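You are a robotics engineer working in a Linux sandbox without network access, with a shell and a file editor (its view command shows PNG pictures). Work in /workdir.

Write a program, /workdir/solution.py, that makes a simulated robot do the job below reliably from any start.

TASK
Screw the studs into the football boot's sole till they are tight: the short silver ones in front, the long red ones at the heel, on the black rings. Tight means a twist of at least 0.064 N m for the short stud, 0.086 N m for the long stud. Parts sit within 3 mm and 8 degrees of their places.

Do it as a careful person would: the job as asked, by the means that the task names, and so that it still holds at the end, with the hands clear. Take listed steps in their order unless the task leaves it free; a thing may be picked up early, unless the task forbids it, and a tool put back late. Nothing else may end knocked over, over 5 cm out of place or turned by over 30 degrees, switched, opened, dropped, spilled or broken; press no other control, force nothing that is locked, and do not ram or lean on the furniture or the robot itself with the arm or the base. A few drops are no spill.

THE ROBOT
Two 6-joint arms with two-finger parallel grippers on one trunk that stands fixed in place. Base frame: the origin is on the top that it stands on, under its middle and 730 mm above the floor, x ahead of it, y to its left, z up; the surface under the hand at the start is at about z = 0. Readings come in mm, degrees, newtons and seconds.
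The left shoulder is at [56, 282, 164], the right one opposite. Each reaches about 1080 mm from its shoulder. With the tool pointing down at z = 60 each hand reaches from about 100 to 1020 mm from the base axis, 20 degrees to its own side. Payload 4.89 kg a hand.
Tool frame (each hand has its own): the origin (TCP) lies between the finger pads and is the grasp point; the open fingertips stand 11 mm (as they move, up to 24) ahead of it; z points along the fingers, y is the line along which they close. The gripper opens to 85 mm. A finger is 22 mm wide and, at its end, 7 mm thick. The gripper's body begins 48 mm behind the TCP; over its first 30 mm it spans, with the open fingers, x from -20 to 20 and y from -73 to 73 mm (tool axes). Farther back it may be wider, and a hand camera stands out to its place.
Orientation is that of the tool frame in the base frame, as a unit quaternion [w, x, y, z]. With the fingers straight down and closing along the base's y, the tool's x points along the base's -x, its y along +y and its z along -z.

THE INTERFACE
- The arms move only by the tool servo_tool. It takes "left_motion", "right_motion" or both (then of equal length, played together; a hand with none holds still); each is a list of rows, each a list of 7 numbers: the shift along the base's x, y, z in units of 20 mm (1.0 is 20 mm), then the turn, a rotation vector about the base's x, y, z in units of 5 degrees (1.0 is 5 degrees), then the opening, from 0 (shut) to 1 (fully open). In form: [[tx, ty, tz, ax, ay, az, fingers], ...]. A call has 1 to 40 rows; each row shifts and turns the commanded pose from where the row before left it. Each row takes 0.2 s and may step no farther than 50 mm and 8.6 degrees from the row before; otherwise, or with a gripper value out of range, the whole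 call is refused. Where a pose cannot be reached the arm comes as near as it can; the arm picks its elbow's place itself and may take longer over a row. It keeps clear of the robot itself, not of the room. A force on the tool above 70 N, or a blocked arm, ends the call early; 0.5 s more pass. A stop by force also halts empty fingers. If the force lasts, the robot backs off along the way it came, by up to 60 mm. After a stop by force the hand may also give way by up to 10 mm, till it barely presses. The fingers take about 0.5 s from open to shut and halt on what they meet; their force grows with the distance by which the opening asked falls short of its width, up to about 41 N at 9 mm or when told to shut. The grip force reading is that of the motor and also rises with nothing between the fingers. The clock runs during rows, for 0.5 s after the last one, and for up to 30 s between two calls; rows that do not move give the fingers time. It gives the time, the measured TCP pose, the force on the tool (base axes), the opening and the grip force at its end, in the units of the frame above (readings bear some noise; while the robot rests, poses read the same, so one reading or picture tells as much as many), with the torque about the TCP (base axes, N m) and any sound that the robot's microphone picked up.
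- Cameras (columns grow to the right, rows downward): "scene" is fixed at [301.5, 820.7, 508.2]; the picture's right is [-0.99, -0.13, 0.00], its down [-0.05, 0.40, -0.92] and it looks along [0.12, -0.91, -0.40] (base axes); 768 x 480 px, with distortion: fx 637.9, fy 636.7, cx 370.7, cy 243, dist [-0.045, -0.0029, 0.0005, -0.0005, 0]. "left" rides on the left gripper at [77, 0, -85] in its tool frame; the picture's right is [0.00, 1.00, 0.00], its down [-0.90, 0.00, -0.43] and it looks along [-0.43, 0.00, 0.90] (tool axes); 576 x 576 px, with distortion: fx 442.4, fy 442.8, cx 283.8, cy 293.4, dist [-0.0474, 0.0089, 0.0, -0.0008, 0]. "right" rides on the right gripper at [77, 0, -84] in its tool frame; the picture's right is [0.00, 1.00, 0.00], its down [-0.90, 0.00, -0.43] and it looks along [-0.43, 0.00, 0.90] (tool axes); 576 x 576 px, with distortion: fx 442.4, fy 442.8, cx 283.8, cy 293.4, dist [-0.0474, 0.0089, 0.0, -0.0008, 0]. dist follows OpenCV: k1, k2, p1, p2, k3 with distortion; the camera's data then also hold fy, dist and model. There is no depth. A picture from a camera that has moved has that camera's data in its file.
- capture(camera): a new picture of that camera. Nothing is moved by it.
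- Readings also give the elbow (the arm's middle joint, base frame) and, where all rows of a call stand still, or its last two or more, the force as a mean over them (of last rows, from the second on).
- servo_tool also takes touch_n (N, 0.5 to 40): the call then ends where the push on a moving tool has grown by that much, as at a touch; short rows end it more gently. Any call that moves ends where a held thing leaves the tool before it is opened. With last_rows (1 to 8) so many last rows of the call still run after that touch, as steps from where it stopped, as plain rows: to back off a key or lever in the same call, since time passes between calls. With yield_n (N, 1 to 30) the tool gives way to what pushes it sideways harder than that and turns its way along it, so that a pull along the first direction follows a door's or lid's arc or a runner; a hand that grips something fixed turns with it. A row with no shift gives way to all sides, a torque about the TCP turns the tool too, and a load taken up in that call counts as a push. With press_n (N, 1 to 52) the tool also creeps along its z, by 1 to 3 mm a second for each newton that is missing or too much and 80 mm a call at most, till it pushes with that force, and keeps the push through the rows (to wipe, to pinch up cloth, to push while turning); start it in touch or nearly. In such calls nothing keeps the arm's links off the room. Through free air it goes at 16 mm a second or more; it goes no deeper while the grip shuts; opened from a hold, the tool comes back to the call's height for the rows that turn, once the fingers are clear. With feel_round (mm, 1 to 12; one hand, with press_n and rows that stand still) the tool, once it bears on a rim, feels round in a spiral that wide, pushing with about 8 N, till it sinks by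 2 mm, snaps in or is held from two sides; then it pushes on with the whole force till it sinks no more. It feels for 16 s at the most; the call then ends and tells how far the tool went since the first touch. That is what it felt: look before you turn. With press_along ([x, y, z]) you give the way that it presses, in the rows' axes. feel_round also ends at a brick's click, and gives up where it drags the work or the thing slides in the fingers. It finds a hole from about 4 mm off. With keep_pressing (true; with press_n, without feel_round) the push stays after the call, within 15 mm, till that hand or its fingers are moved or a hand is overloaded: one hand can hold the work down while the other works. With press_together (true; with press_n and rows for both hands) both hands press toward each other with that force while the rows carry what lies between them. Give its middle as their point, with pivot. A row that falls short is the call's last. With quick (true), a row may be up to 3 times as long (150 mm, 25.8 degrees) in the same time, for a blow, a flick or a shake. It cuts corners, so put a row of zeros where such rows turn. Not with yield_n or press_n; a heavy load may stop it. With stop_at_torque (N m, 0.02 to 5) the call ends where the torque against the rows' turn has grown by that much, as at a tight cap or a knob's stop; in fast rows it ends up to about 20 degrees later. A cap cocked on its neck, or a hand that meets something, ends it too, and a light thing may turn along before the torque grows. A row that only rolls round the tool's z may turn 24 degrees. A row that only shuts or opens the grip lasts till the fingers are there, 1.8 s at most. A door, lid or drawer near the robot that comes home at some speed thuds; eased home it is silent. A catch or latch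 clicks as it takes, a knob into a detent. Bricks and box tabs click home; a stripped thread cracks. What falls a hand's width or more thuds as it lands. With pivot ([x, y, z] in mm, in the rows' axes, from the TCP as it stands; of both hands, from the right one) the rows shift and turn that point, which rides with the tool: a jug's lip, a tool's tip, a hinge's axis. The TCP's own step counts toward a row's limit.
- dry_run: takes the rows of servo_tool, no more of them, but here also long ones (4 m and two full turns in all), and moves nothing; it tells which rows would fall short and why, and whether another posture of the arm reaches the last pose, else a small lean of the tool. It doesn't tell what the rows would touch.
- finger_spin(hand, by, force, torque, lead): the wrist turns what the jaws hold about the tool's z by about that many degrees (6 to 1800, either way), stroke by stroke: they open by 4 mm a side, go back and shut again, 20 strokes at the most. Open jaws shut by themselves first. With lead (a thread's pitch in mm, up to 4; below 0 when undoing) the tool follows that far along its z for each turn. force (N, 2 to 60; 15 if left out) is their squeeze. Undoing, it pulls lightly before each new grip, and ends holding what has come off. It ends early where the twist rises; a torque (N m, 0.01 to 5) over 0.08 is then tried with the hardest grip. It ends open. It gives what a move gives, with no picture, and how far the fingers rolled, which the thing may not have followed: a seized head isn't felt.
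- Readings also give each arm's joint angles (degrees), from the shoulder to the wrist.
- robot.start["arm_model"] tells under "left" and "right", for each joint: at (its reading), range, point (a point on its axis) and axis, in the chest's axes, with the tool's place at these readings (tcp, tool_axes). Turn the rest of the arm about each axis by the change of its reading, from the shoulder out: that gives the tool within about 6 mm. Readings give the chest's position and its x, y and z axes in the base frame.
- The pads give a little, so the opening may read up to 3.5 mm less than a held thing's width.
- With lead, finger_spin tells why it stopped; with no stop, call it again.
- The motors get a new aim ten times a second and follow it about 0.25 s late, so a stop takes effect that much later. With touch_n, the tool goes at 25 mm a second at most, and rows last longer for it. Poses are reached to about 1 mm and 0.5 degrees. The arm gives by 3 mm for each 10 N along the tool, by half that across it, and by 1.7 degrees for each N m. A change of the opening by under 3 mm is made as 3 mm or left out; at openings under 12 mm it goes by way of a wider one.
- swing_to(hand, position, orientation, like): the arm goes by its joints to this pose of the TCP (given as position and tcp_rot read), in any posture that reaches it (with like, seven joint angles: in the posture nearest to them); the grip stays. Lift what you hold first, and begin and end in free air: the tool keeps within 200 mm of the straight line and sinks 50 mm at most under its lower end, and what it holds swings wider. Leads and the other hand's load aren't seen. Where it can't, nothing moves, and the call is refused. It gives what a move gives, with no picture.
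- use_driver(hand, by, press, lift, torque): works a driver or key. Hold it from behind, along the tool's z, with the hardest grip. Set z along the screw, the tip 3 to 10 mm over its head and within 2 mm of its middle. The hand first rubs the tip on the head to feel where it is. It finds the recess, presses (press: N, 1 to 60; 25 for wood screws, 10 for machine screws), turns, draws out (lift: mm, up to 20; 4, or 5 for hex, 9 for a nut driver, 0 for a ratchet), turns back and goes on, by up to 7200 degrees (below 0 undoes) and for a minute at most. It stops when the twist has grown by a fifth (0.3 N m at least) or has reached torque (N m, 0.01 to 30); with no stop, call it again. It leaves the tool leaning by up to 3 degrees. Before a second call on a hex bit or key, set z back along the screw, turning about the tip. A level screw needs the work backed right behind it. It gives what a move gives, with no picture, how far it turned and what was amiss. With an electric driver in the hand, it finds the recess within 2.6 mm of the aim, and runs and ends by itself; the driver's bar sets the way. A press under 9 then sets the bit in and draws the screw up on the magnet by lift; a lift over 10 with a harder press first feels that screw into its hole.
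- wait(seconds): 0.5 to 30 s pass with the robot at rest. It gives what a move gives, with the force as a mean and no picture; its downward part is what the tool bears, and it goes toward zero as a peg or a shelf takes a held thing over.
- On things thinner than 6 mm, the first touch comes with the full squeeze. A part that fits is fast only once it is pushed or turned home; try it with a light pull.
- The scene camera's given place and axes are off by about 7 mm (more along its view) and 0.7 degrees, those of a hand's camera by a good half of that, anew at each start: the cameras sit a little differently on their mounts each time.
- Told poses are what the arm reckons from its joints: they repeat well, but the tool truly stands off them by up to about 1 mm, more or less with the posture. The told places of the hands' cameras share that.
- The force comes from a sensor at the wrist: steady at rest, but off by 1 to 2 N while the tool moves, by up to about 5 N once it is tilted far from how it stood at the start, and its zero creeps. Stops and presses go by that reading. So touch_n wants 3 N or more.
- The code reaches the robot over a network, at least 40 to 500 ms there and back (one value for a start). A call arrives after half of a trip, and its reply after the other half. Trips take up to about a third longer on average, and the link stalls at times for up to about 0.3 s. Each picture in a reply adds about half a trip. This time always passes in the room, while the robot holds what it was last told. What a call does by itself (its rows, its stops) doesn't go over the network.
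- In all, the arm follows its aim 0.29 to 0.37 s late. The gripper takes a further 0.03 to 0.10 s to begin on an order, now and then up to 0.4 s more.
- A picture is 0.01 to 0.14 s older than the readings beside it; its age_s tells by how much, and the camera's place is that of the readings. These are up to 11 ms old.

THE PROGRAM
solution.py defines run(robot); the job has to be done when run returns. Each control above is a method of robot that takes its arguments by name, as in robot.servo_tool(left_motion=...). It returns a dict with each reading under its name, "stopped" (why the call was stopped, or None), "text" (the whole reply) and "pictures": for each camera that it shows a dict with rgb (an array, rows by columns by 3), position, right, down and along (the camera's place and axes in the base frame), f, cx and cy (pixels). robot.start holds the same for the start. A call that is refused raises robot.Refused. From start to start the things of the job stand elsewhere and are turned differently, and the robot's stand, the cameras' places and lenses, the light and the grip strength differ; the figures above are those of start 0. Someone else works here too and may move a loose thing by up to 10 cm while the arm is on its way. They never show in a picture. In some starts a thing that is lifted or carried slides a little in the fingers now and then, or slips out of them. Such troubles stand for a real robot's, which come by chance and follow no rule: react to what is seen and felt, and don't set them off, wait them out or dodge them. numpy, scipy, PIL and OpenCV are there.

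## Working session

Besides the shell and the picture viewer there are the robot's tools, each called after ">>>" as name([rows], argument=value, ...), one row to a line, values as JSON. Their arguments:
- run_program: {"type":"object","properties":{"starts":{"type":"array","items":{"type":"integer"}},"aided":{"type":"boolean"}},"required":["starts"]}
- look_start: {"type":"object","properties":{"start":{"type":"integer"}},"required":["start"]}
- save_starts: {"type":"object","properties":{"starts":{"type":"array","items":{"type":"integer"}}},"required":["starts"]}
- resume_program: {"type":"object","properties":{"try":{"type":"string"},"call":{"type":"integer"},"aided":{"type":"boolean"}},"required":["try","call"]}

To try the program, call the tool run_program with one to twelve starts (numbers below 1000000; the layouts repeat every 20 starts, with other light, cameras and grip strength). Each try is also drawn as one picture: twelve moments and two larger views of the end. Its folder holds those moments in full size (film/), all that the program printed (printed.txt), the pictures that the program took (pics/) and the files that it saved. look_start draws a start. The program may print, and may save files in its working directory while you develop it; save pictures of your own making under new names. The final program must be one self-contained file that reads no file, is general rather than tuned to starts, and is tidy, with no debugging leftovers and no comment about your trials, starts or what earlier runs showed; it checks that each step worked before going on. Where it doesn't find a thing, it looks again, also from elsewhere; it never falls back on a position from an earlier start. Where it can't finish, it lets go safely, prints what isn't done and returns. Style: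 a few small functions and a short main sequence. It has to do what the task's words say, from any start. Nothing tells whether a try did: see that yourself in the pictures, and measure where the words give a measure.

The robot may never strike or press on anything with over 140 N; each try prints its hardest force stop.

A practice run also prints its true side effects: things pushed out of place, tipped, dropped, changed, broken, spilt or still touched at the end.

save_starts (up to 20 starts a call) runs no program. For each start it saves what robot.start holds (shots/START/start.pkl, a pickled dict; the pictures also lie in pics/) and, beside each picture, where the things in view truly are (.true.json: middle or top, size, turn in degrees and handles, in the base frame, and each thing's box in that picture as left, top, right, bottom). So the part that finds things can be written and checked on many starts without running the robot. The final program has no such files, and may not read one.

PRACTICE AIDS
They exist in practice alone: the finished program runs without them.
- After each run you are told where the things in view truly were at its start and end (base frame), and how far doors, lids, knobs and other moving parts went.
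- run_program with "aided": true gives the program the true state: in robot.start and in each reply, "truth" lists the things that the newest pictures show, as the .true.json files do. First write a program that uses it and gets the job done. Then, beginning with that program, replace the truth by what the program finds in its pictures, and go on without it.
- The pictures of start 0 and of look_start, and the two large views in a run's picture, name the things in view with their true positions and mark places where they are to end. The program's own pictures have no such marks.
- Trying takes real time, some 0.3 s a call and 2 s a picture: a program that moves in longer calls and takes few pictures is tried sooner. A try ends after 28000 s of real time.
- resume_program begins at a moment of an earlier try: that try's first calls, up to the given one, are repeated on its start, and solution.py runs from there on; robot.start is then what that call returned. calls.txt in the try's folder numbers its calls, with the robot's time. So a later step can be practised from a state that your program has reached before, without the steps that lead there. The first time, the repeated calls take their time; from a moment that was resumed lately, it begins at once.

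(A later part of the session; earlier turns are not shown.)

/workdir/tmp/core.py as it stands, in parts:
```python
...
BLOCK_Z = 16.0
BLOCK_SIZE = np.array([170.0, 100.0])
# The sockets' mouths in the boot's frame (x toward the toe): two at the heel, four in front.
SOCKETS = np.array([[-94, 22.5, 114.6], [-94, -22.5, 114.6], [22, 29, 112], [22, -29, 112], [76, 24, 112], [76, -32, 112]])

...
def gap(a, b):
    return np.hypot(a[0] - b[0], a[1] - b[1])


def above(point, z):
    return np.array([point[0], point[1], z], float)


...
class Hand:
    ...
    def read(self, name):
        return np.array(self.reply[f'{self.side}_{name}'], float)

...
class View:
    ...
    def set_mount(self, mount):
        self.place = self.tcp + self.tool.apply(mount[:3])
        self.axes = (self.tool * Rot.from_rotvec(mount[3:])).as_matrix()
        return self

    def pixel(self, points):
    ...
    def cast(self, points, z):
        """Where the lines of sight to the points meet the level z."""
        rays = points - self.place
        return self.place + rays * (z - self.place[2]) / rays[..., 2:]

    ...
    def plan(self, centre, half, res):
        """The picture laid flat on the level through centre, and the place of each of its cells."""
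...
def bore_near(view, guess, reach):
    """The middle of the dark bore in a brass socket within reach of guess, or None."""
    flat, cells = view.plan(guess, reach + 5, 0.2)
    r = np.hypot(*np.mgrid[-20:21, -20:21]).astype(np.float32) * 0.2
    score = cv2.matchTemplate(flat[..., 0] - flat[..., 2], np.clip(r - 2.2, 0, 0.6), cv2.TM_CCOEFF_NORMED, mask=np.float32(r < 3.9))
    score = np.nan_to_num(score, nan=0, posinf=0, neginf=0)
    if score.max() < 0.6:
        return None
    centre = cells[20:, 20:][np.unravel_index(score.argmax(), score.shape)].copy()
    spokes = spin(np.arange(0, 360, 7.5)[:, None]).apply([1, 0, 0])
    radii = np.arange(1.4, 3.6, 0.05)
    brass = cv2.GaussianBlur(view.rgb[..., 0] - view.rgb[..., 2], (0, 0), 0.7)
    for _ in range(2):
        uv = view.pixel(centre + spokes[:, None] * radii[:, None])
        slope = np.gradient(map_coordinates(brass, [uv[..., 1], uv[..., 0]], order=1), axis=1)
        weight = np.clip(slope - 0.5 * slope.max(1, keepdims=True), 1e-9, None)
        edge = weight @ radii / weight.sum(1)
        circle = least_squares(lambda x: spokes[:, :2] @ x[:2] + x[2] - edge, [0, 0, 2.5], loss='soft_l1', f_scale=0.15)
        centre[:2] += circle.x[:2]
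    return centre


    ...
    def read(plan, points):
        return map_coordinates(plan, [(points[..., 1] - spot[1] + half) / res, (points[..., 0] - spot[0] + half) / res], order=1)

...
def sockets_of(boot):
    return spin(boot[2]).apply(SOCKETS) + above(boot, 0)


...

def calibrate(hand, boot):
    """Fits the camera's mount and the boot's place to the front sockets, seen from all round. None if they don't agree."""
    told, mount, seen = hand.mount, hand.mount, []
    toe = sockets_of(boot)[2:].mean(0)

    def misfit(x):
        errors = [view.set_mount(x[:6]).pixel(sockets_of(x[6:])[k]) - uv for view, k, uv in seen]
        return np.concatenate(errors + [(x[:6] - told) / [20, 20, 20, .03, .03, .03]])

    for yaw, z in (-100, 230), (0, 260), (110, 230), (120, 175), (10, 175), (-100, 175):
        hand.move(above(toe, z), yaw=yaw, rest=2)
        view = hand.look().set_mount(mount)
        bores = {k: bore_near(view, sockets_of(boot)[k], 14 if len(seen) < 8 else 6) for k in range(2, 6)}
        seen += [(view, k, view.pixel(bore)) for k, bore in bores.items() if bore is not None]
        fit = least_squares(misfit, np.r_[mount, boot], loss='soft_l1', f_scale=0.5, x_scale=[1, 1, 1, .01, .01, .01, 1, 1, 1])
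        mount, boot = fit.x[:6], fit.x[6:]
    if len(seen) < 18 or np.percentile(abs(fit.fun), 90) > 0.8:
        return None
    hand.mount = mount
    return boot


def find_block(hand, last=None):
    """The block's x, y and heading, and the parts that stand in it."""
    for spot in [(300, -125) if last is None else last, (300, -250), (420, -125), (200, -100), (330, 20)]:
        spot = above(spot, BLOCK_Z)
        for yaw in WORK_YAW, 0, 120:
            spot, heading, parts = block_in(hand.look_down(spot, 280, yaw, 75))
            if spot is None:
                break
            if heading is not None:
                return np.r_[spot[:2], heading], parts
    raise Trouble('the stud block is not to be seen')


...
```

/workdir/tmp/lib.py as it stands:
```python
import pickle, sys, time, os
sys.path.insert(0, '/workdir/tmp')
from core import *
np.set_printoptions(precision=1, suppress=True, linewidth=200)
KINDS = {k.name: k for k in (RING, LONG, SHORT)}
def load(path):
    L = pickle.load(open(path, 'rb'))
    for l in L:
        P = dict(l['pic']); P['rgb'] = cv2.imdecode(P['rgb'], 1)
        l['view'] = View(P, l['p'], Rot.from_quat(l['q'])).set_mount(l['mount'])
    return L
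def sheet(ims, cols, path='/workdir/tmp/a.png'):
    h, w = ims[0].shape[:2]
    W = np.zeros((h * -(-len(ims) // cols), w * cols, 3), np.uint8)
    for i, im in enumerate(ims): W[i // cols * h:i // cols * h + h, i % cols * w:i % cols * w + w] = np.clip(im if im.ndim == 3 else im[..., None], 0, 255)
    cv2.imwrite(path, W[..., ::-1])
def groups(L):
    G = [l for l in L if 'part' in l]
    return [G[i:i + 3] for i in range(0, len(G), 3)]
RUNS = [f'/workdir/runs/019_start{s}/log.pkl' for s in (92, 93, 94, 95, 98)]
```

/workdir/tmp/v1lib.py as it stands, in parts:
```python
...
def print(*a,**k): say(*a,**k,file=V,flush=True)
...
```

>>> run_program(starts=[100,101,102,103,104,105], aided=true)

```text
start 100: the program ran to its end; ended at 336 s after 176 calls; force stops 0; side effects: none; picture: runs/020_start100/film.png
truly, at the start (base frame, mm): boot cradle middle [310.0, 177.0, 58.0], turned -142.0 degrees; spacer ring middle [321.0, -166.0, 26.0], turned -90.0 degrees; spacer ring middle [369.0, -166.0, 26.0], turned -90.0 degrees; short stud middle [369.0, -36.0, 20.0], turned -90.0 degrees; short stud middle [321.0, -80.0, 20.0], turned -90.0 degrees; short stud middle [369.0, -80.0, 20.0], turned -90.0 degrees; long stud middle [321.0, -124.0, 22.0], turned -90.0 degrees; long stud middle [369.0, -124.0, 22.0], turned -90.0 degrees; boot stud leaflet middle [668.0, 29.0, 133.0], turned -99.0 degrees; stud block middle [345.0, -100.0, 14.0], turned -90.0 degrees
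truly, at the end (base frame, mm): boot cradle middle [310.0, 177.0, 58.0], turned -142.0 degrees; spacer ring middle [382.0, 137.0, 2.0], turned -90.0 degrees; spacer ring middle [369.0, -166.0, 26.0], turned -90.0 degrees; short stud middle [321.0, -36.0, 20.0], turned -90.0 degrees; short stud middle [310.0, 141.0, 121.0], turned 99.0 degrees; short stud middle [321.0, -80.0, 20.0], turned -90.0 degrees; short stud middle [369.0, -80.0, 20.0], turned -90.0 degrees; long stud middle [321.0, -124.0, 22.0], turned -90.0 degrees; long stud middle [369.0, -124.0, 22.0], turned -90.0 degrees; stud block middle [345.0, -100.0, 14.0], turned -90.0 degrees; boot stud leaflet middle [668.0, 29.0, 133.0], turned -99.0 degrees
Socket 1: the spacer ring slipped out of the fingers
Socket 1: the way to the spacer ring is blocked
Socket 1: the spacer ring is not to be seen
Socket 1: the way to the spacer ring is blocked
Socket 3: the short stud slipped out of the fingers
Not done: the spacer ring of socket 1
Not done: the long stud of socket 1

start 101: the program ran to its end; ended at 482 s after 232 calls; force stops 0; side effects: none; picture: runs/020_start101/film.png
truly, at the start (base frame, mm): boot cradle middle [294.0, 213.0, 58.0], turned -33.0 degrees; spacer ring middle [280.0, -165.0, 26.0], turned -86.0 degrees; spacer ring middle [328.0, -162.0, 26.0], turned -86.0 degrees; short stud middle [271.0, -36.0, 20.0], turned -86.0 degrees; short stud middle [319.0, -32.0, 20.0], turned -86.0 degrees; short stud middle [274.0, -80.0, 20.0], turned -86.0 degrees; short stud middle [322.0, -76.0, 20.0], turned -86.0 degrees; long stud middle [277.0, -124.0, 22.0], turned -86.0 degrees; long stud middle [325.0, -120.0, 22.0], turned -86.0 degrees; boot stud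 leaflet middle [596.0, 71.0, 133.0], turned -93.0 degrees; pink t-shirt middle [649.0, 463.0, 46.0], its own corners (two of the hem, then the upper outer ends) [[747.0, 421.0, 2.0], [715.0, 440.0, 2.0], [746.0, 503.0, 31.0], [744.0, 489.0, 4.0]], the middle of its top edge [590.0, 485.0, 79.0], 12% lying open; stud block middle [299.0, -98.0, 14.0], turned -86.0 degrees
truly, at the end (base frame, mm): boot cradle middle [294.0, 213.0, 58.0], turned -33.0 degrees; spacer ring middle [228.0, 284.0, 114.0], turned 30.0 degrees; spacer ring middle [328.0, -162.0, 26.0], turned -86.0 degrees; short stud middle [271.0, -36.0, 20.0], turned -86.0 degrees; short stud middle [319.0, -1.0, 10.0], turned -85.0 degrees; short stud middle [274.0, -80.0, 20.0], turned -86.0 degrees; short stud middle [322.0, -76.0, 20.0], turned -86.0 degrees; long stud middle [228.0, 283.0, 127.0], turned -129.0 degrees; long stud middle [325.0, -120.0, 22.0], turned -86.0 degrees; stud block middle [299.0, -98.0, 14.0], turned -86.0 degrees; boot stud leaflet middle [596.0, 71.0, 133.0], turned -93.0 degrees
Socket 1: the spacer ring slipped out of the fingers
Socket 1: the long stud slipped out of the fingers
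Socket 3: the short stud slipped out of the fingers
Socket 3: the way to the short stud is blocked
Socket 3: the way to the short stud is blocked
Socket 3: the way to the short stud is blocked
Not done: the short stud of socket 3

start 102: the program ran to its end; ended at 680 s after 315 calls; force stops 0; side effects: none; picture: runs/020_start102/film.png
truly, at the start (base frame, mm): boot cradle middle [380.0, 192.0, 58.0], turned 92.0 degrees; spacer ring middle [321.0, -216.0, 26.0], turned -90.0 degrees; spacer ring middle [369.0, -216.0, 26.0], turned -90.0 degrees; short stud middle [321.0, -86.0, 20.0], turned -90.0 degrees; short stud middle [369.0, -86.0, 20.0], turned -90.0 degrees; short stud middle [321.0, -130.0, 20.0], turned -90.0 degrees; short stud middle [369.0, -130.0, 20.0], turned -90.0 degrees; long stud middle [321.0, -174.0, 22.0], turned -90.0 degrees; long stud middle [369.0, -174.0, 22.0], turned -90.0 degrees; boot stud leaflet middle [629.0, -19.0, 133.0], turned -72.0 degrees; pink t-shirt middle [699.0, 414.0, 46.0], its own corners (two of the hem, then the upper outer ends) [[797.0, 371.0, 2.0], [765.0, 390.0, 2.0], [795.0, 453.0, 31.0], [794.0, 440.0, 4.0]], the middle of its top edge [640.0, 435.0, 79.0], 12% lying open; stud block middle [345.0, -150.0, 14.0], turned -90.0 degrees
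truly, at the end (base frame, mm): boot cradle middle [380.0, 192.0, 58.0], turned 92.0 degrees; spacer ring middle [360.0, 97.0, 114.0], turned -76.0 degrees; spacer ring middle [369.0, -215.0, 26.0], turned -90.0 degrees; short stud middle [321.0, -85.0, 20.0], turned -90.0 degrees; short stud middle [350.0, 213.0, 121.0], turned -140.0 degrees; short stud middle [321.0, -129.0, 20.0], turned -90.0 degrees; short stud middle [369.0, -129.0, 20.0], turned -90.0 degrees; long stud middle [321.0, -173.0, 22.0], turned -90.0 degrees; boot stud leaflet middle [629.0, -19.0, 133.0], turned -72.0 degrees
Socket 1: the spacer ring slipped out of the fingers
Socket 1: the long stud slipped out of the fingers
Socket 1: stopped in row 20 (right hand): the held thing left the tool; the commanded pose is now the measured one
Socket 1: the long stud is not to be seen
Socket 1: the long stud is not to be seen
Socket 3: the short stud slipped out of the fingers
Not done: the long stud of socket 1

start 103: the program ran to its end; ended at 625 s after 288 calls; force stops 0; side effects: none; picture: runs/020_start103/film.png
truly, at the start (base frame, mm): boot cradle middle [307.0, 187.0, 58.0], turned -140.0 degrees; spacer ring middle [321.0, -166.0, 26.0], turned -90.0 degrees; spacer ring middle [369.0, -166.0, 26.0], turned -90.0 degrees; short stud middle [321.0, -36.0, 20.0], turned -90.0 degrees; short stud middle [369.0, -36.0, 20.0], turned -90.0 degrees; short stud middle [321.0, -80.0, 20.0], turned -90.0 degrees; short stud middle [369.0, -80.0, 20.0], turned -90.0 degrees; long stud middle [321.0, -124.0, 22.0], turned -90.0 degrees; long stud middle [369.0, -124.0, 22.0], turned -90.0 degrees; boot stud leaflet middle [673.0, -18.0, 133.0], turned -86.0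 degrees; pink t-shirt middle [699.0, 463.0, 46.0], its own corners (two of the hem, then the upper outer ends) [[797.0, 421.0, 2.0], [765.0, 439.0, 2.0], [796.0, 503.0, 31.0], [794.0, 489.0, 4.0]], the middle of its top edge [640.0, 485.0, 79.0], 12% lying open; stud block middle [345.0, -100.0, 14.0], turned -90.0 degrees
truly, at the end (base frame, mm): boot cradle middle [307.0, 187.0, 58.0], turned -140.0 degrees; spacer ring middle [393.0, 229.0, 114.0], turned -173.0 degrees; spacer ring middle [369.0, -166.0, 26.0], turned -90.0 degrees; short stud middle [321.0, -36.0, 20.0], turned -90.0 degrees; short stud middle [308.0, 150.0, 121.0], turned -21.0 degrees; short stud middle [322.0, -79.0, 20.0], turned -90.0 degrees; short stud middle [369.0, -80.0, 20.0], turned -90.0 degrees; long stud middle [321.0, -124.0, 22.0], turned -90.0 degrees; long stud middle [393.0, 229.0, 127.0], turned 157.0 degrees; stud block middle [345.0, -100.0, 14.0], turned -90.0 degrees; boot stud leaflet middle [673.0, -18.0, 133.0], turned -86.0 degrees
Socket 1: the spacer ring slipped out of the fingers
Socket 1: the way to the spacer ring is blocked
Socket 1: the long stud slipped out of the fingers
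Socket 3: the short stud slipped out of the fingers

start 104: the program ran to its end; ended at 706 s after 301 calls; force stops 0; side effects: none; picture: runs/020_start104/film.png
truly, at the start (base frame, mm): boot cradle middle [307.0, 191.0, 58.0], turned -144.0 degrees; spacer ring middle [330.0, -165.0, 26.0], turned -90.0 degrees; spacer ring middle [378.0, -165.0, 26.0], turned -90.0 degrees; short stud middle [330.0, -35.0, 20.0], turned -90.0 degrees; short stud middle [378.0, -35.0, 20.0], turned -90.0 degrees; short stud middle [330.0, -79.0, 20.0], turned -90.0 degrees; short stud middle [378.0, -79.0, 20.0], turned -90.0 degrees; long stud middle [330.0, -123.0, 22.0], turned -90.0 degrees; long stud middle [378.0, -123.0, 22.0], turned -90.0 degrees; pink t-shirt middle [699.0, 463.0, 46.0], its own corners (two of the hem, then the upper outer ends) [[797.0, 421.0, 2.0], [765.0, 439.0, 2.0], [796.0, 503.0, 31.0], [794.0, 489.0, 4.0]], the middle of its top edge [640.0, 485.0, 79.0], 12% lying open; boot stud leaflet middle [615.0, 33.0, 133.0], turned -100.0 degrees; stud block middle [354.0, -99.0, 14.0], turned -90.0 degrees
truly, at the end (base frame, mm): boot cradle middle [307.0, 191.0, 58.0], turned -144.0 degrees; spacer ring middle [396.0, 227.0, 114.0], turned -177.0 degrees; spacer ring middle [371.0, -164.0, 25.0], turned -86.0 degrees; short stud middle [330.0, -35.0, 20.0], turned -90.0 degrees; short stud middle [306.0, 154.0, 121.0], turned 100.0 degrees; short stud middle [330.0, -79.0, 20.0], turned -90.0 degrees; short stud middle [378.0, -79.0, 20.0], turned -90.0 degrees; long stud middle [330.0, -123.0, 22.0], turned -90.0 degrees; long stud middle [396.0, 227.0, 127.0], turned -144.0 degrees; stud block middle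 [354.0, -99.0, 14.0], turned -90.0 degrees; boot stud leaflet middle [615.0, 33.0, 133.0], turned -100.0 degrees
Socket 1: the spacer ring slipped out of the fingers
Socket 1: the way to the spacer ring is blocked
Socket 1: the long stud slipped out of the fingers
Socket 3: the short stud slipped out of the fingers

start 105: the program ran to its end; ended at 123 s after 58 calls; force stops 0; side effects: none; picture: runs/020_start105/film.png
truly, at the start (base frame, mm): boot cradle middle [238.0, 80.0, 58.0], turned -158.0 degrees; spacer ring middle [271.0, -216.0, 26.0], turned -90.0 degrees; spacer ring middle [319.0, -216.0, 26.0], turned -90.0 degrees; short stud middle [271.0, -86.0, 20.0], turned -90.0 degrees; short stud middle [319.0, -86.0, 20.0], turned -90.0 degrees; short stud middle [271.0, -130.0, 20.0], turned -90.0 degrees; short stud middle [319.0, -130.0, 20.0], turned -90.0 degrees; long stud middle [271.0, -174.0, 22.0], turned -90.0 degrees; long stud middle [319.0, -174.0, 22.0], turned -90.0 degrees; boot stud leaflet middle [629.0, -57.0, 133.0], turned -94.0 degrees; stud block middle [295.0, -150.0, 14.0], turned -90.0 degrees; pink t-shirt middle [649.0, 414.0, 46.0], its own corners (two of the hem, then the upper outer ends) [[747.0, 371.0, 2.0], [715.0, 390.0, 2.0], [745.0, 453.0, 31.0], [744.0, 440.0, 4.0]], the middle of its top edge [590.0, 435.0, 79.0], 12% lying open
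truly, at the end (base frame, mm): boot cradle middle [238.0, 80.0, 58.0], turned -158.0 degrees; spacer ring middle [271.0, -216.0, 26.0], turned -90.0 degrees; spacer ring middle [319.0, -216.0, 26.0], turned -90.0 degrees; short stud middle [271.0, -86.0, 20.0], turned -90.0 degrees; short stud middle [319.0, -86.0, 20.0], turned -90.0 degrees; short stud middle [271.0, -130.0, 20.0], turned -90.0 degrees; short stud middle [319.0, -130.0, 20.0], turned -90.0 degrees; long stud middle [271.0, -174.0, 22.0], turned -90.0 degrees; long stud middle [319.0, -174.0, 22.0], turned -90.0 degrees; stud block middle [295.0, -150.0, 14.0], turned -90.0 degrees
Stopped: the boot's sockets are not to be seen
Not done: the spacer ring of socket 1
Not done: the long stud of socket 1
Not done: the short stud of socket 3
```

```bash
cd /workdir && grep -v "^  #" runs/020_start105/verbose.txt | cut -c1-150; cd tmp; cat > t11.py <<'EOF'
from lib import *
import core
L = load('../runs/020_start105/log.pkl')
print([l['tag'][:12] for l in L])
V = [l['view'] for l in L if 'calibrate' in l['tag']][:6]
sheet([v.rgb for v in V], 3)
EOF
python t11.py
```

```text
sole_in -> (array([217.07, 74.87, 112. ]), None)
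sole_in -> (array([251.62, 82.03, 112. ]), np.float64(-159.64826100533583))
sole_in -> (array([252.84, 91.47, 112. ]), np.float64(-159.30016807844856))
find_boot -> [ 235.54 84.93 -158.3 ]
calibrate -> None
sole_in -> (array([216.75, 73.6 , 112. ]), None)
sole_in -> (array([251.29, 81.75, 112. ]), np.float64(-159.53999397014547))
sole_in -> (array([252.56, 91.53, 112. ]), np.float64(-159.30354747055424))
find_boot -> [ 235.25 84.99 -158.3 ]
calibrate -> None
sole_in -> (array([215.83, 73.51, 112. ]), None)
sole_in -> (array([251.43, 81.9 , 112. ]), np.float64(-159.61251111103624))
sole_in -> (array([252.97, 91.37, 112. ]), np.float64(-159.32113398604253))
find_boot -> [ 235.66 84.84 -158.32]
calibrate -> None
['look_down<fi', 'look_down<fi', 'look_down<fi', 'calibrate<su', 'calibrate<su', 'calibrate<su', 'calibrate<su', 'calibrate<su', 'calibrate<su', 'look_down<fi', 'look_down<fi', 'look_down<fi', 'calibrate<su', 'calibrate<su', 'calibrate<su', 'calibrate<su', 'calibrate<su', 'calibrate<su', 'look_down<fi', 'look_down<fi', 'look_down<fi', 'calibrate<su', 'calibrate<su', 'calibrate<su', 'calibrate<su', 'calibrate<su', 'calibrate<su']
```

View /workdir/tmp/a.png

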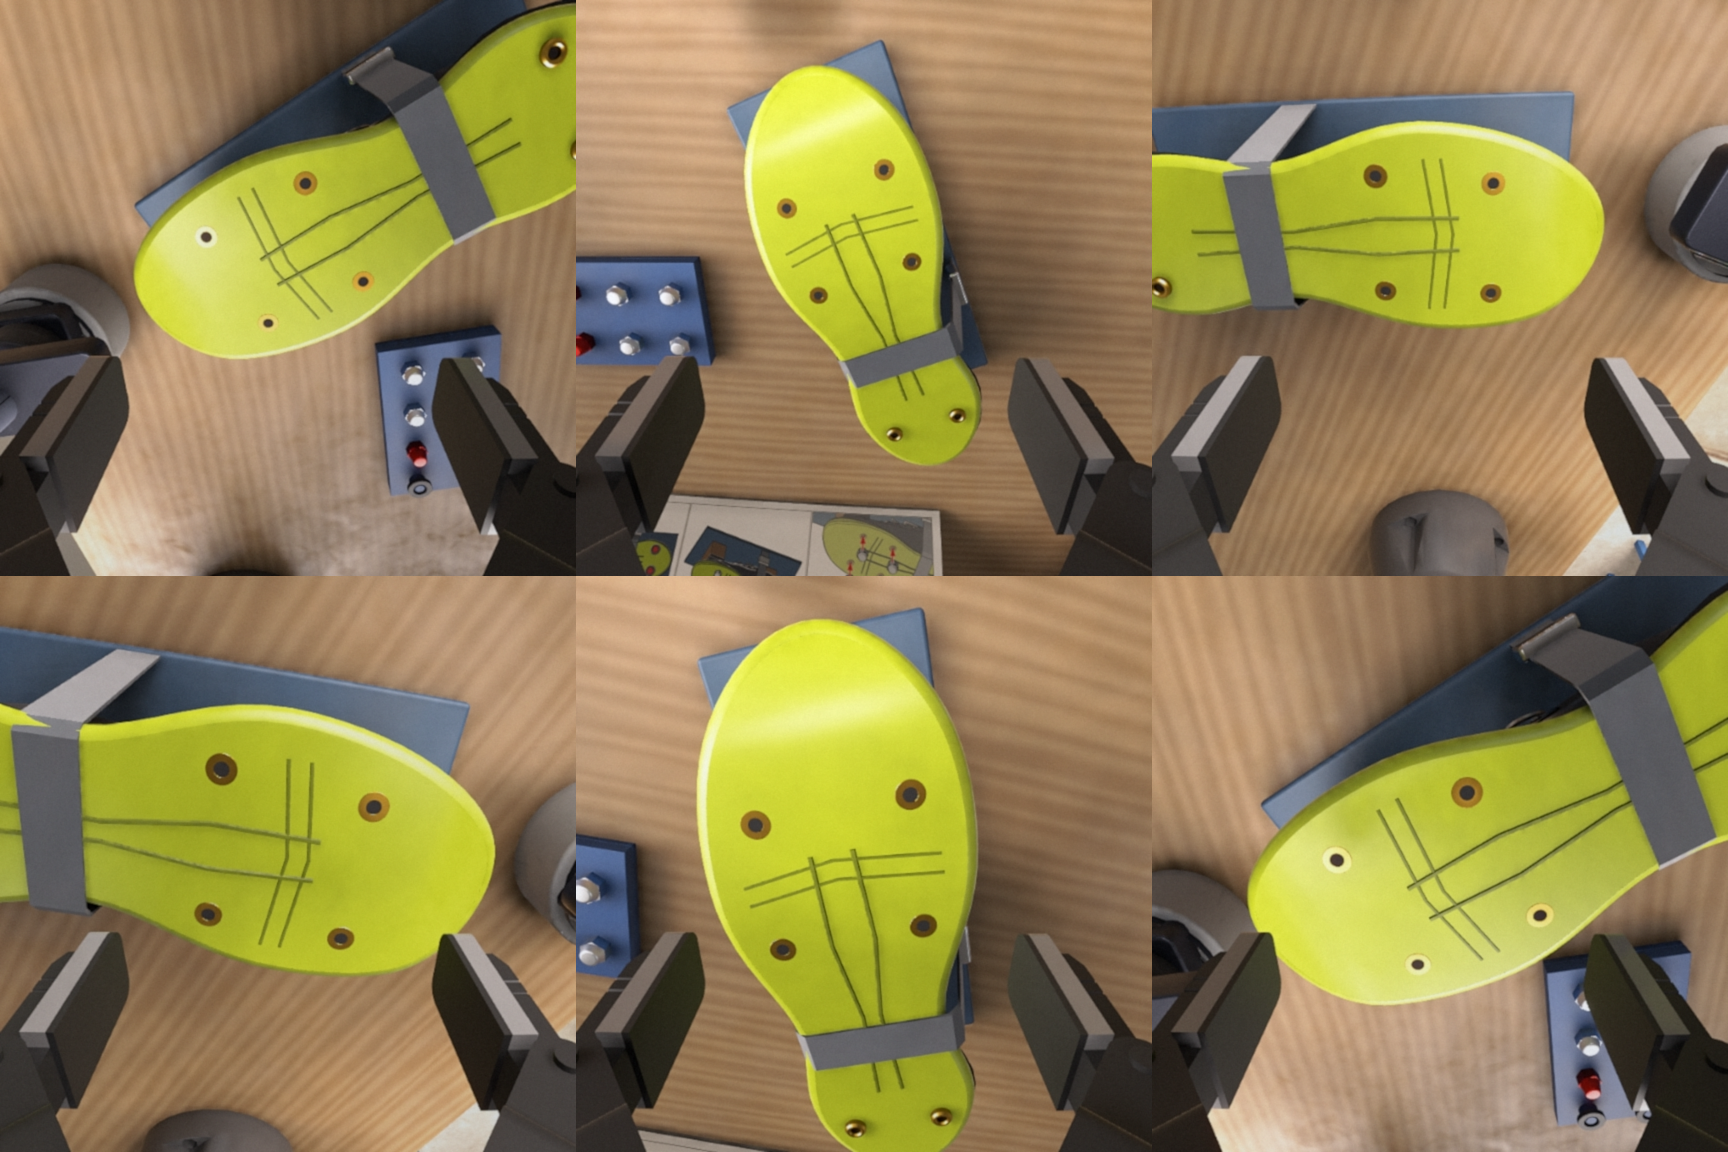

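```bash
cd /workdir/tmp; cat > t12.py <<'EOF'
from lib import *
import core
np.set_printoptions(precision=2)
L = load('../runs/020_start105/log.pkl')
V = [l for l in L if 'calibrate' in l['tag']][:6]
told = mount = V[0]['mount']; boot = np.array([235.54, 84.93, -158.3]); seen = []
def misfit(x):
    errors = [view.set_mount(x[:6]).pixel(sockets_of(x[6:])[k]) - uv for view, k, uv in seen]
    return np.concatenate(errors + [(x[:6] - told) / [20, 20, 20, .03, .03, .03]])
for l in V:
    view = l['view'].set_mount(mount)
    bores = {k: bore_near(view, sockets_of(boot)[k], 14 if len(seen) < 8 else 6) for k in range(2, 6)}
    print({k: None if b is None else (b - sockets_of(boot)[k])[:2] for k, b in bores.items()})
    seen += [(view, k, view.pixel(bore)) for k, bore in bores.items() if bore is not None]
    fit = least_squares(misfit, np.r_[mount, boot], loss='soft_l1', f_scale=0.5, x_scale=[1, 1, 1, .01, .01, .01, 1, 1, 1])
    mount, boot = fit.x[:6], fit.x[6:]
print(len(seen), np.percentile(abs(fit.fun), 90), fit.fun, mount - told, boot)
EOF
python t12.py
```

```text
{2: array([ 1.78, -2.24]), 3: array([ 2.28, -2.75]), 4: array([ 2.32, -1.82]), 5: array([-11.07,  -8.71])}
{2: array([  0.04, -11.71]), 3: None, 4: None, 5: None}
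{2: None, 3: None, 4: None, 5: array([-10.71,  10.33])}
{2: None, 3: None, 4: None, 5: None}
{2: None, 3: array([ 1.56, -7.24]), 4: None, 5: array([-14.57,   8.79])}
{2: None, 3: None, 4: None, 5: None}
8 23.67514938078612 [-17.87   7.31   1.71  -0.8  -28.22  11.47   0.08 -16.08   0.25   0.39   0.24  -0.26  24.32 -24.44  -4.49   0.95  -0.84  -0.97   2.09 -11.21   5.25   0.27] [-16.84 -19.33  41.84  -0.34   0.16   0.01] [ 263.8    42.58 -165.96]
```

```bash
cd /workdir/tmp; ls -d ../runs/*/log.pkl | awk -F/ '{print substr($3,1,3)}' | uniq -c | tr '\n' ' '; cat > t13.py <<'EOF'
from lib import *
import glob, core
np.set_printoptions(precision=2)
def cal(V, boot):
    told = mount = V[0]['mount']
    def misfit(x):
        errors = [view.set_mount(x[:6]).pixel(sockets_of(x[6:])[k]) - uv for view, k, uv in seen]
        return np.concatenate(errors + [(x[:6] - told) / [20, 20, 20, .03, .03, .03]])
    for reach in 14, 4:
        found = [(l['view'], k, bore_near(l['view'].set_mount(mount), sockets_of(boot)[k], reach)) for l in V for k in range(2, 6)]
        seen = [(v, k, v.pixel(b)) for v, k, b in found if b is not None]
        fit = least_squares(misfit, np.r_[mount, boot], loss='soft_l1', f_scale=0.5, x_scale=[1, 1, 1, .01, .01, .01, 1, 1, 1])
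        mount, boot = fit.x[:6], fit.x[6:]
    return mount, boot, len(seen), np.percentile(abs(fit.fun), 90)
r = np.hypot(*np.mgrid[-20:21, -20:21]).astype(np.float32) * 0.2
S = {w: [] for w in (1, 0.7, 0.5, 0.3, 0)}; C = {}
for f in sorted(glob.glob('../runs/01[4-8]*/log.pkl') + glob.glob('../runs/02*/log.pkl')):
    try:
        L = load(f); V = [l for l in L if 'calibrate' in l['tag']][:6]
        m = re.search(r'find_boot -> \[(.*?)\]', open(f.replace('log.pkl', 'verbose.txt')).read()) if (re := __import__('re')) else 0
        boot0 = np.array(m.group(1).split(), float); assert len(V) == 6
    except Exception as e: print(f, 'skip'); continue
    mount, boot, n, q = cal(V, boot0); C[f] = (mount, boot, boot0)
    print(f[8:20], n, round(q, 2), end='; ')
    for l in V:
        v = l['view'].set_mount(mount)
        for k in range(2, 6):
            flat, cells = v.plan(sockets_of(boot)[k], 19, 0.2)
            d = np.linalg.norm(cells[20:-20, 20:-20] - sockets_of(boot)[k], axis=-1)
            for w in S:
                sc = np.nan_to_num(cv2.matchTemplate(flat[..., 0] - w * flat[..., 2], np.clip(r - 2.2, 0, 0.6), cv2.TM_CCOEFF_NORMED, mask=np.float32(r < 3.9)), nan=0, posinf=0, neginf=0)
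                S[w].append((sc[d < 1].max(), sc[d > 3].max()))
print()
for w, a in S.items():
    a = np.array(a); print(w, len(a), 'true', np.percentile(a[:, 0], [0, 0.5, 1, 5, 50]), 'false', np.percentile(a[:, 1], [50, 95, 99, 100]), 'wrong', (a[:, 1] > a[:, 0]).sum())
pickle.dump(C, open('cal.pkl', 'wb'))
EOF
time python t13.py
```

```text
      1 011       8 012       8 013       6 015       8 016       4 017      12 018       7 019       6 020 ../runs/015_start40/log.pkl skip
../runs/015_start41/log.pkl skip
../runs/015_start47/log.pkl skip
../runs/015_start48/log.pkl skip
../runs/015_start50/log.pkl skip
../runs/015_start53/log.pkl skip
016_start61/ 24 0.25; 016_start62/ 24 0.47; 016_start63/ 24 0.33; 016_start64/ 24 0.31; 016_start69/ 24 0.51; 016_start71/ 24 0.21; 016_start75/ 24 0.28; 016_start78/ 23 0.45; 017_start32/ 24 0.29; 017_start65/ 24 0.28; 017_start66/ 24 0.41; 017_start67/ 24 0.27; 018_start80/ 24 0.63; 018_start81/ 24 0.58; 018_start82/ 24 0.49; 018_start83/ 24 0.25; 018_start84/ 24 0.35; 018_start85/ 24 0.41; 018_start86/ 24 0.3; 018_start87/ 24 0.4; 018_start88/ 24 0.32; 018_start89/ 24 0.34; 018_start90/ 24 0.5; 018_start91/ 24 0.76; 020_start100 24 0.45; 020_start101 24 0.23; 020_start102 24 0.26; 020_start103 24 0.63; 020_start104 24 0.4; 020_start105 23 0.49; 
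1 720 true [0.49 0.86 0.9  0.93 0.95] false [0.52 0.65 0.72 0.8 ] wrong 1
0.7 720 true [0.85 0.91 0.92 0.93 0.96] false [0.54 0.67 0.72 0.77] wrong 0
0.5 720 true [0.83 0.89 0.9  0.93 0.96] false [0.54 0.67 0.72 0.77] wrong 0
0.3 720 true [0.79 0.85 0.87 0.91 0.96] false [0.53 0.65 0.71 0.76] wrong 0
0 720 true [0.71 0.78 0.8  0.86 0.96] false [0.51 0.63 0.69 0.74] wrong 0
real	0m46.511s
user	0m44.151s
sys	0m1.102s
```

```bash
cd /workdir/tmp; python - <<'EOF'
s = open('core.py').read()
def rep(a, b):
    global s
    assert s.count(a) == 1, (s.count(a), a)
    s = s.replace(a, b)
rep("cv2.matchTemplate(flat[..., 0] - flat[..., 2], np.clip", "cv2.matchTemplate(flat @ BRASS, np.clip")
rep("cv2.GaussianBlur(view.rgb[..., 0] - view.rgb[..., 2], (0, 0), 0.7)", "cv2.GaussianBlur(view.rgb @ BRASS, (0, 0), 0.7)")
rep("if score.max() < 0.6:\n        return None\n    centre", "if score.max() < 0.72:\n        return None\n    centre")
rep("BLOCK_SIZE = np.array([170.0, 100.0])\n", "BLOCK_SIZE = np.array([170.0, 100.0])\nBRASS = np.float32([1, 0, -0.65])  # a mix of red and blue that sets brass, dull or glinting, off from a grey bore\n")
i = s.index('def calibrate'); j = s.index('def find_block')
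s = s[:i] + '''def calibrate(hand, boot):
    """Fits the camera's mount and the boot's place to the front sockets, seen from all round. None if they don't agree."""
    views = []
    for yaw, z in (-100, 230), (0, 260), (110, 230), (120, 175), (10, 175), (-100, 175):
        hand.move(above(sockets_of(boot)[2:].mean(0), z), yaw=yaw, rest=2)
        views.append(hand.look())

    def misfit(x, seen):
        errors = [view.set_mount(x[:6]).pixel(sockets_of(x[6:])[k]) - uv for view, k, uv in seen]
        return np.concatenate(errors + [(x[:6] - hand.mount) / [20, 20, 20, .03, .03, .03]])

    x = np.r_[hand.mount, boot]
    for reach in 18, 4:
        bores = [(view, k, bore_near(view.set_mount(x[:6]), sockets_of(x[6:])[k], reach)) for view in views for k in range(2, 6)]
        seen = [(view, k, view.pixel(bore)) for view, k, bore in bores if bore is not None]
        fit = least_squares(misfit, x, args=(seen,), loss='soft_l1', f_scale=0.5, x_scale=[1, 1, 1, .01, .01, .01, 1, 1, 1])
        x = fit.x
    if len(seen) < 16 or np.percentile(abs(fit.fun), 90) > 1.5:
        return None
    hand.mount = x[:6]
    return x[6:]


''' + s[j:]
open('core.py', 'w').write(s)
EOF
cat > t14.py <<'EOF'
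from lib import *
import glob, re
np.set_printoptions(precision=2)
C = pickle.load(open('cal.pkl', 'rb'))
class Fake:
    def __init__(s, V): s.V = list(V); s.mount = V[0]['mount']
    def move(s, *a, **k): pass
    def look(s): return s.V.pop(0)['view']
r = np.hypot(*np.mgrid[-20:21, -20:21]).astype(np.float32) * 0.2
S = []; far = []; D = []
for f, (mount, boot, boot0) in C.items():
    L = load(f); V = [l for l in L if 'calibrate' in l['tag']][:6]
    far.append(max(np.abs(bore_near(l['view'].set_mount(mount), s, 3) is not None and l['view'].set_mount(V[0]['mount']).cast(l['view'].place + (lambda v: v)(l['view'].axes @ np.linalg.solve(np.eye(3), (s - l['view'].set_mount(mount).place) @ l['view'].axes)), 112) * 0).max() for l in V[:1] for s in sockets_of(boot)[2:3]))
    h = Fake(V); b = calibrate(h, boot0); D.append(np.r_[b - boot, (h.mount - mount)[:3], boot0 - boot])
    for l in L:
        if l['tag'].startswith('aim'):
            v = l['view']; s = min(sockets_of(boot), key=lambda s: gap(s, l['p']))
            flat, cells = v.plan(s, 14, 0.2); d = np.linalg.norm(cells[20:-20, 20:-20] - s, axis=-1)
            sc = np.nan_to_num(cv2.matchTemplate(flat @ BRASS, np.clip(r - 2.2, 0, 0.6), cv2.TM_CCOEFF_NORMED, mask=np.float32(r < 3.9)), nan=0, posinf=0, neginf=0)
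            S.append((sc[d < 3].max(), sc[d > 4].max(), s[2]))
S = np.array(S); D = np.array(D)
for z in (112, 114.6): a = S[S[:, 2] == z]; print(z, len(a), np.percentile(a[:, 0], [0, 1, 5, 50]), np.percentile(a[:, 1], [50, 95, 100]))
print(abs(D).max(0))
EOF
python t14.py
```

```text
112 76 [0.92 0.93 0.95 0.96] [0.47 0.63 0.66]
114.6 77 [0.83 0.83 0.84 0.88] [0.48 0.58 0.63]
[0.02 0.03 0.02 0.03 0.07 0.05 7.34 7.84 0.51]
```

```bash
cd /workdir; for s in 100 101; do echo == $s; grep -A9 "^part_in" runs/020_start$s/verbose.txt | head -24 | cut -c1-200; done
```

```text
== 100
part_in -> (Part(kind='spacer ring', middle=array([382.6 , 178.35, 100.03]), heading=np.float64(39.890794759013424), lean=0), np.float64(49.44946280399855))
  #42 t82.2 move<travel<look_down n27  [421.5, 349.1, 272.1] y36.1 p-0.4 F[0.4, -0.9, -0.7] Tz -0.03 op 60.0 0.1 j6 19.8 ['right hand out of reach, approached as far as the arm can: row 18 (row 18: jo
  #43 LOOK 14 look_down<find_stray<take_stray 
  #44 t85.7 move<travel<look_down n11  [215.8, 213.4, 299.6] y90.2 p0.2 F[0.3, -0.4, -0.3] Tz 0.01 op 60.0 0.0 j6 -25.8 
  #45 LOOK 15 look_down<find_stray<take_stray 
  #46 t88.3 move<travel<find_stray n7  [331.1, 135.1, 196.6] y90.2 p0.2 F[0.6, -0.5, -0.1] Tz 0.03 op 60.0 0.1 j6 -38.6 
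  #47 t89.7 move<find_stray<take_stray n3  [331.9, 135.2, 197.5] y89.6 p-0.3 F[-0.2, -0.3, -0.5] Tz -0.01 op 60.0 0.1 j6 -38.3 
  #48 LOOK 16 find_stray<take_stray<fit 
  #49 t93.5 move<find_stray<take_stray n14  [331.8, 135.6, 197.1] y-0.1 p0.1 F[0.1, -0.1, 0.4] Tz 0.0 op 60.0 0.1 j6 51.5 
  #50 LOOK 17 find_stray<take_stray<fit 
--
part_in -> (Part(kind='spacer ring', middle=array([317.58, 137.02, 108.85]), heading=np.float64(103.71859453053042), lean=0), np.float64(39.90121703803996))
  #53 t103.8 move<travel<look_down n27  [220.5, 403.0, 296.1] y76.7 p-0.3 F[0.3, -1.3, -0.6] Tz -0.01 op 60.0 0.0 j6 -6.9 ['right hand out of reach, approached as far as the arm can: row 24 (row 24: j
  #54 LOOK 19 look_down<find_stray<take_stray 
  #55 t108.0 move<travel<look_down n14  [436.1, -36.2, 300.3] y89.7 p0.3 F[-0.7, -0.7, 0.3] Tz 0.02 op 60.0 0.2 j6 -58.5 
  #56 LOOK 20 look_down<find_stray<take_stray 
  #57 t110.8 move<travel<look_down n8  [216.1, -36.5, 299.5] y90.2 p-0.2 F[0.7, -0.1, 0.2] Tz -0.01 op 60.0 0.1 j6 -41.2 
  #58 LOOK 21 look_down<find_stray<take_stray 
  #59 t113.8 move<travel<find_stray n9  [380.0, 129.5, 165.2] y90.2 p-0.2 F[0.1, -0.8, 0.6] Tz 0.0 op 60.0 0.1 j6 -42.6 
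  #60 t115.1 move<find_stray<take_stray n3  [380.0, 129.6, 165.3] y89.7 p0.3 F[0.5, -0.1, -0.6] Tz 0.0 op 60.0 0.0 j6 -41.9 
  #61 LOOK 22 find_stray<take_stray<fit ['spacer ring [382.0, 137.0, 2.0] tilt 0']
--
part_in -> (Part(kind='spacer ring', middle=array([381.8 , 136.22, 2.76]), heading=np.float64(-88.68635944408427), lean=0), np.float64(158.90441915078725))
plan_grasp -> (array([388.66, 132.47, 22.96]), np.float64(-28.686359444084275), 40, np.float64(40.0))
== 101
part_in -> (Part(kind='spacer ring', middle=array([194.78, -47.06, 2.71]), heading=np.float64(63.62093687716914), lean=0), np.float64(175.88706275411195))
plan_grasp -> (array([194.78, -47.06, 23.21]), np.float64(63.62093687716916), 0, np.float64(0.0))
  #52 t95.4 move<rise<pick_up n6  [194.6, -46.7, 190.3] y-89.7 p0.1 F[0.1, 0.1, -0.5] Tz -0.04 op 32.1 0.0 j6 140.2 
  #53 t100.6 move<pick_up<take_stray n22  [194.4, -46.5, 189.8] y63.3 p-0.1 F[0.7, -0.3, -0.5] Tz -0.03 op 32.1 0.1 j6 -12.9 
  #54 t107.3 move<pick_up<take_stray n5 {'touch_n': 6} [194.8, -47.2, 46.0] y63.3 p-0.1 F[0.4, 0.3, -0.1] Tz 0.01 op 32.1 0.1 j6 -13.0 
  #55 t108.5 move<settle<pick_up n2  [194.9, -46.9, 42.9] y63.3 p-0.1 F[0.1, 0.2, -0.2] Tz -0.02 op 32.1 0.1 j6 -13.0 
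  #56 t111.6 move<pick_up<take_stray n11 {'touch_n': 3} [195.1, -47.1, 23.5] y63.3 p0.2 F[0.5, 0.1, 0.3] Tz 0.0 op 32.1 0.0 j6 -12.7 ['stopped in row 11 (right hand): the force on the tool changed by 
  #57 t112.5 pick_up<take_stray<fit n1  [194.9, -47.4, 24.5] y63.3 p0.2 F[0.6, 0.2, -0.4] Tz -0.01 op 32.1 0.1 j6 -12.7 
  #58 t114.1 grip<pick_up<take_stray n3  [195.0, -47.3, 24.6] y63.3 p0.2 F[0.3, 0.2, 0.0] Tz -0.01 op 22.8 33.6 j6 -12.7 
  #59 t115.7 caught<pick_up<take_stray n4  [194.9, -47.2, 28.4] y63.3 p0.2 F[0.5, 0.1, -0.8] Tz -0.03 op 22.8 33.7 j6 -12.7 
--
part_in -> (Part(kind='long stud', middle=array([175.77, 65.54, 8.4 ]), heading=np.float64(81.95147539988179), lean=90), np.float64(121.98549239812387))
plan_grasp -> (array([176.99, 74.16, 27.13]), np.float64(-98.04852460011817), -18, np.float64(72.0))
  #101 t182.5 move<rise<pick_up n3  [175.8, 70.2, 190.1] y-90.1 p0.3 F[0.4, -0.1, -0.8] Tz -0.03 op 32.1 0.0 j6 151.3 
  #102 t184.0 move<pick_up<take_stray n4  [177.4, 73.4, 189.9] y-97.9 p-18.2 F[0.6, 1.4, 0.4] Tz -0.02 op 32.1 0.1 j6 162.8 
  #103 t190.7 move<pick_up<take_stray n5 {'touch_n': 6} [176.7, 74.9, 48.8] y-97.9 p-17.8 F[0.5, 1.5, 0.1] Tz 0.0 op 32.1 0.1 j6 162.7 
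  #104 t191.9 move<settle<pick_up n2  [177.2, 74.0, 47.8] y-97.9 p-18.2 F[0.8, 1.7, 0.6] Tz 0.01 op 32.1 0.2 j6 162.9 
  #105 t193.0 move<settle<pick_up n2  [177.1, 74.1, 46.8] y-97.9 p-17.8 F[0.6, 1.5, 0.0] Tz 0.0 op 32.1 0.1 j6 162.6 
  #106 t196.0 move<pick_up<take_stray n11 {'touch_n': 3} [177.1, 74.0, 26.3] y-97.9 p-18.0 F[0.5, 1.6, 0.7] Tz 0.02 op 32.1 0.1 j6 163.1 
  #107 t197.8 grip<pick_up<take_stray n3  [177.2, 74.0, 26.4] y-97.9 p-18.0 F[0.8, 2.0, 1.0] Tz 0.01 op 18.3 33.5 j6 163.1 
  #108 t199.4 caught<pick_up<take_stray n4  [177.1, 74.2, 30.3] y-97.9 p-18.0 F[1.4, 1.5, -0.7] Tz -0.04 op 18.3 34.1 j6 163.1 
--
part_in -> (Part(kind='long stud', middle=array([ 297.55, -256.99, 10.78]), heading=np.float64(46.96413405552815), lean=0), np.float64(158.79431229541404))
plan_grasp -> (array([ 297.55, -256.99, 31.28]), np.float64(-13.03586594447195), 0, np.float64(0.0))
```

```bash
cd /workdir; cat > tmp/show.py <<'EOF'
import sys, re
f, a, b = sys.argv[1], int(sys.argv[2]), int(sys.argv[3]); n = 0
for l in open(f'/workdir/runs/{f}/verbose.txt'):
    m = re.match(r'\s+#(\d+)', l)
    if m: n = int(m.group(1))
    if a <= n <= b and (len(sys.argv) < 5 or re.search(sys.argv[4], l)):
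        l = re.sub(r'np.float64\((-?\d+\.\d)\d*\)', r'\1', l); l = re.sub(r' t\d+\.\d|array|Part|kind=|middle=|heading=| Tz \S+|<take_stray|<fit|<find_stray', '', l)
        l = re.sub(r'\(right hand\): |; the commanded.*', '', l)
        print(' '.join(l.split())[:170])
EOF
grep -h "out of reach" runs/020_*/verbose.txt | wc -l; grep -m2 -h "out of reach" runs/020_start100/calls.txt runs/020_start100/printed.txt | cut -c1-400; python tmp/show.py 020_start100 66 76;  echo; python tmp/show.py 020_start101 150 240 'part_in|plan_gr|touch_n|TROUBLE' | head -24
```

```text
29
#66 move<rise<pick_up n2 [380.0, 130.0, 189.9] y-89.9 p-0.1 F[-0.1, -0.6, -1.2] op 31.9 0.0 j6 137.6
#67 move<pick_up n11 [388.7, 131.8, 190.2] y-28.8 p40.1 F[-0.4, -1.5, -1.0] op 31.9 0.0 j6 56.3
#68 move<pick_up n5 {'touch_n': 6} [388.5, 132.6, 44.8] y-29.0 p40.1 F[-1.0, -1.4, -0.7] op 31.9 0.0 j6 56.6
#69 move<settle<pick_up n2 [389.3, 132.5, 42.7] y-29.0 p40.0 F[-1.3, -1.8, -0.9] op 31.9 0.0 j6 56.3
#70 move<settle<pick_up n2 [388.3, 132.3, 43.9] y-28.9 p39.7 F[-1.5, -1.5, -1.2] op 31.9 0.0 j6 56.7
#71 move<settle<pick_up n2 [388.4, 132.8, 42.7] y-29.0 p40.3 F[-0.7, -1.1, -0.7] op 31.9 0.0 j6 56.3
#72 move<pick_up n11 {'touch_n': 3} [388.9, 132.8, 41.7] y-29.0 p40.3 F[-0.7, -1.8, -0.7] op 31.9 0.0 j6 56.3 ['stopped in row 3 the force on the tool changed by as much 
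#73 pick_up n1 [388.9, 132.9, 42.8] y-28.9 p40.4 F[-1.0, -1.9, -0.3] op 31.9 0.1 j6 56.3
TROUBLE pick_up: the way to the spacer ring is blocked
TROUBLE take_stray: the way to the spacer ring is blocked
#74 grip<let_go n3 [388.9, 132.9, 42.8] y-28.9 p40.4 F[-0.9, -1.8, -0.1] op 31.9 0.1 j6 56.2
#75 move<rise<let_go n7 [388.5, 132.6, 190.7] y-28.5 p40.2 F[-0.6, -1.8, -1.6] op 31.9 0.1 j6 55.9
#76 move<travel<look_down n20 [436.1, 214.4, 299.1] y89.7 p-0.2 F[-0.3, 0.1, -0.3] op 60.0 0.0 j6 -40.9

TROUBLE aim: the short stud slipped out of the fingers
TROUBLE start_thread: the short stud slipped out of the fingers
part_in -> (('short stud', ([287.29, 173.96, 112.74]), -144.5, lean=110), 57.3)
part_in -> (('short stud', ([296.58, 285.02, 26.6 ]), -133.7, lean=90), 52.2)
part_in -> (('short stud', ([249.98, 278.89, 106.6 ]), 58.1, lean=110), 21.8)
part_in -> (('short stud', ([318.35, -1.05, 11.49]), 65.3, lean=0), 145.9)
plan_grasp -> (([323.85, 10.93, 27.19]), 65.3, 40, 40.0)
#195 move<pick_up n5 {'touch_n': 6} [324.5, 11.7, 60.9] y65.4 p39.6 F[2.1, 3.2, 0.0] op 32.1 0.1 j6 -13.4 ['stopped in row 4 the force on the tool changed by as much as w
TROUBLE pick_up: the way to the short stud is blocked
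TROUBLE take_stray: the way to the short stud is blocked
part_in -> (('short stud', ([318.27, -0.79, 11.41]), 4.9, lean=0), 145.2)
plan_grasp -> (([323.86, 11.14, 27.11]), 64.9, 40, 40.0)
#210 move<pick_up n5 {'touch_n': 6} [324.4, 10.9, 60.5] y64.8 p40.0 F[1.9, 3.5, 0.2] op 32.1 0.0 j6 -13.0 ['stopped in row 4 the force on the tool changed by as much as w
TROUBLE pick_up: the way to the short stud is blocked
TROUBLE take_stray: the way to the short stud is blocked
part_in -> (('short stud', ([318.21, -1.12, 11.46]), 63.4, lean=0), 145.6)
plan_grasp -> (([310.95, 9.88, 27.17]), 123.4, 40, 40.0)
#225 move<pick_up n5 {'touch_n': 6} [311.7, 10.1, 49.5] y123.1 p39.8 F[0.5, 1.4, 0.2] op 32.1 0.0 j6 -56.6
#228 move<pick_up n12 {'touch_n': 3} [311.2, 9.9, 35.0] y123.2 p39.8 F[0.4, 1.6, 0.3] op 32.1 0.2 j6 -56.6 ['stopped in row 9 the force on the tool changed by as much as 
TROUBLE pick_up: the way to the short stud is blocked
TROUBLE take_stray: the way to the short stud is blocked
```

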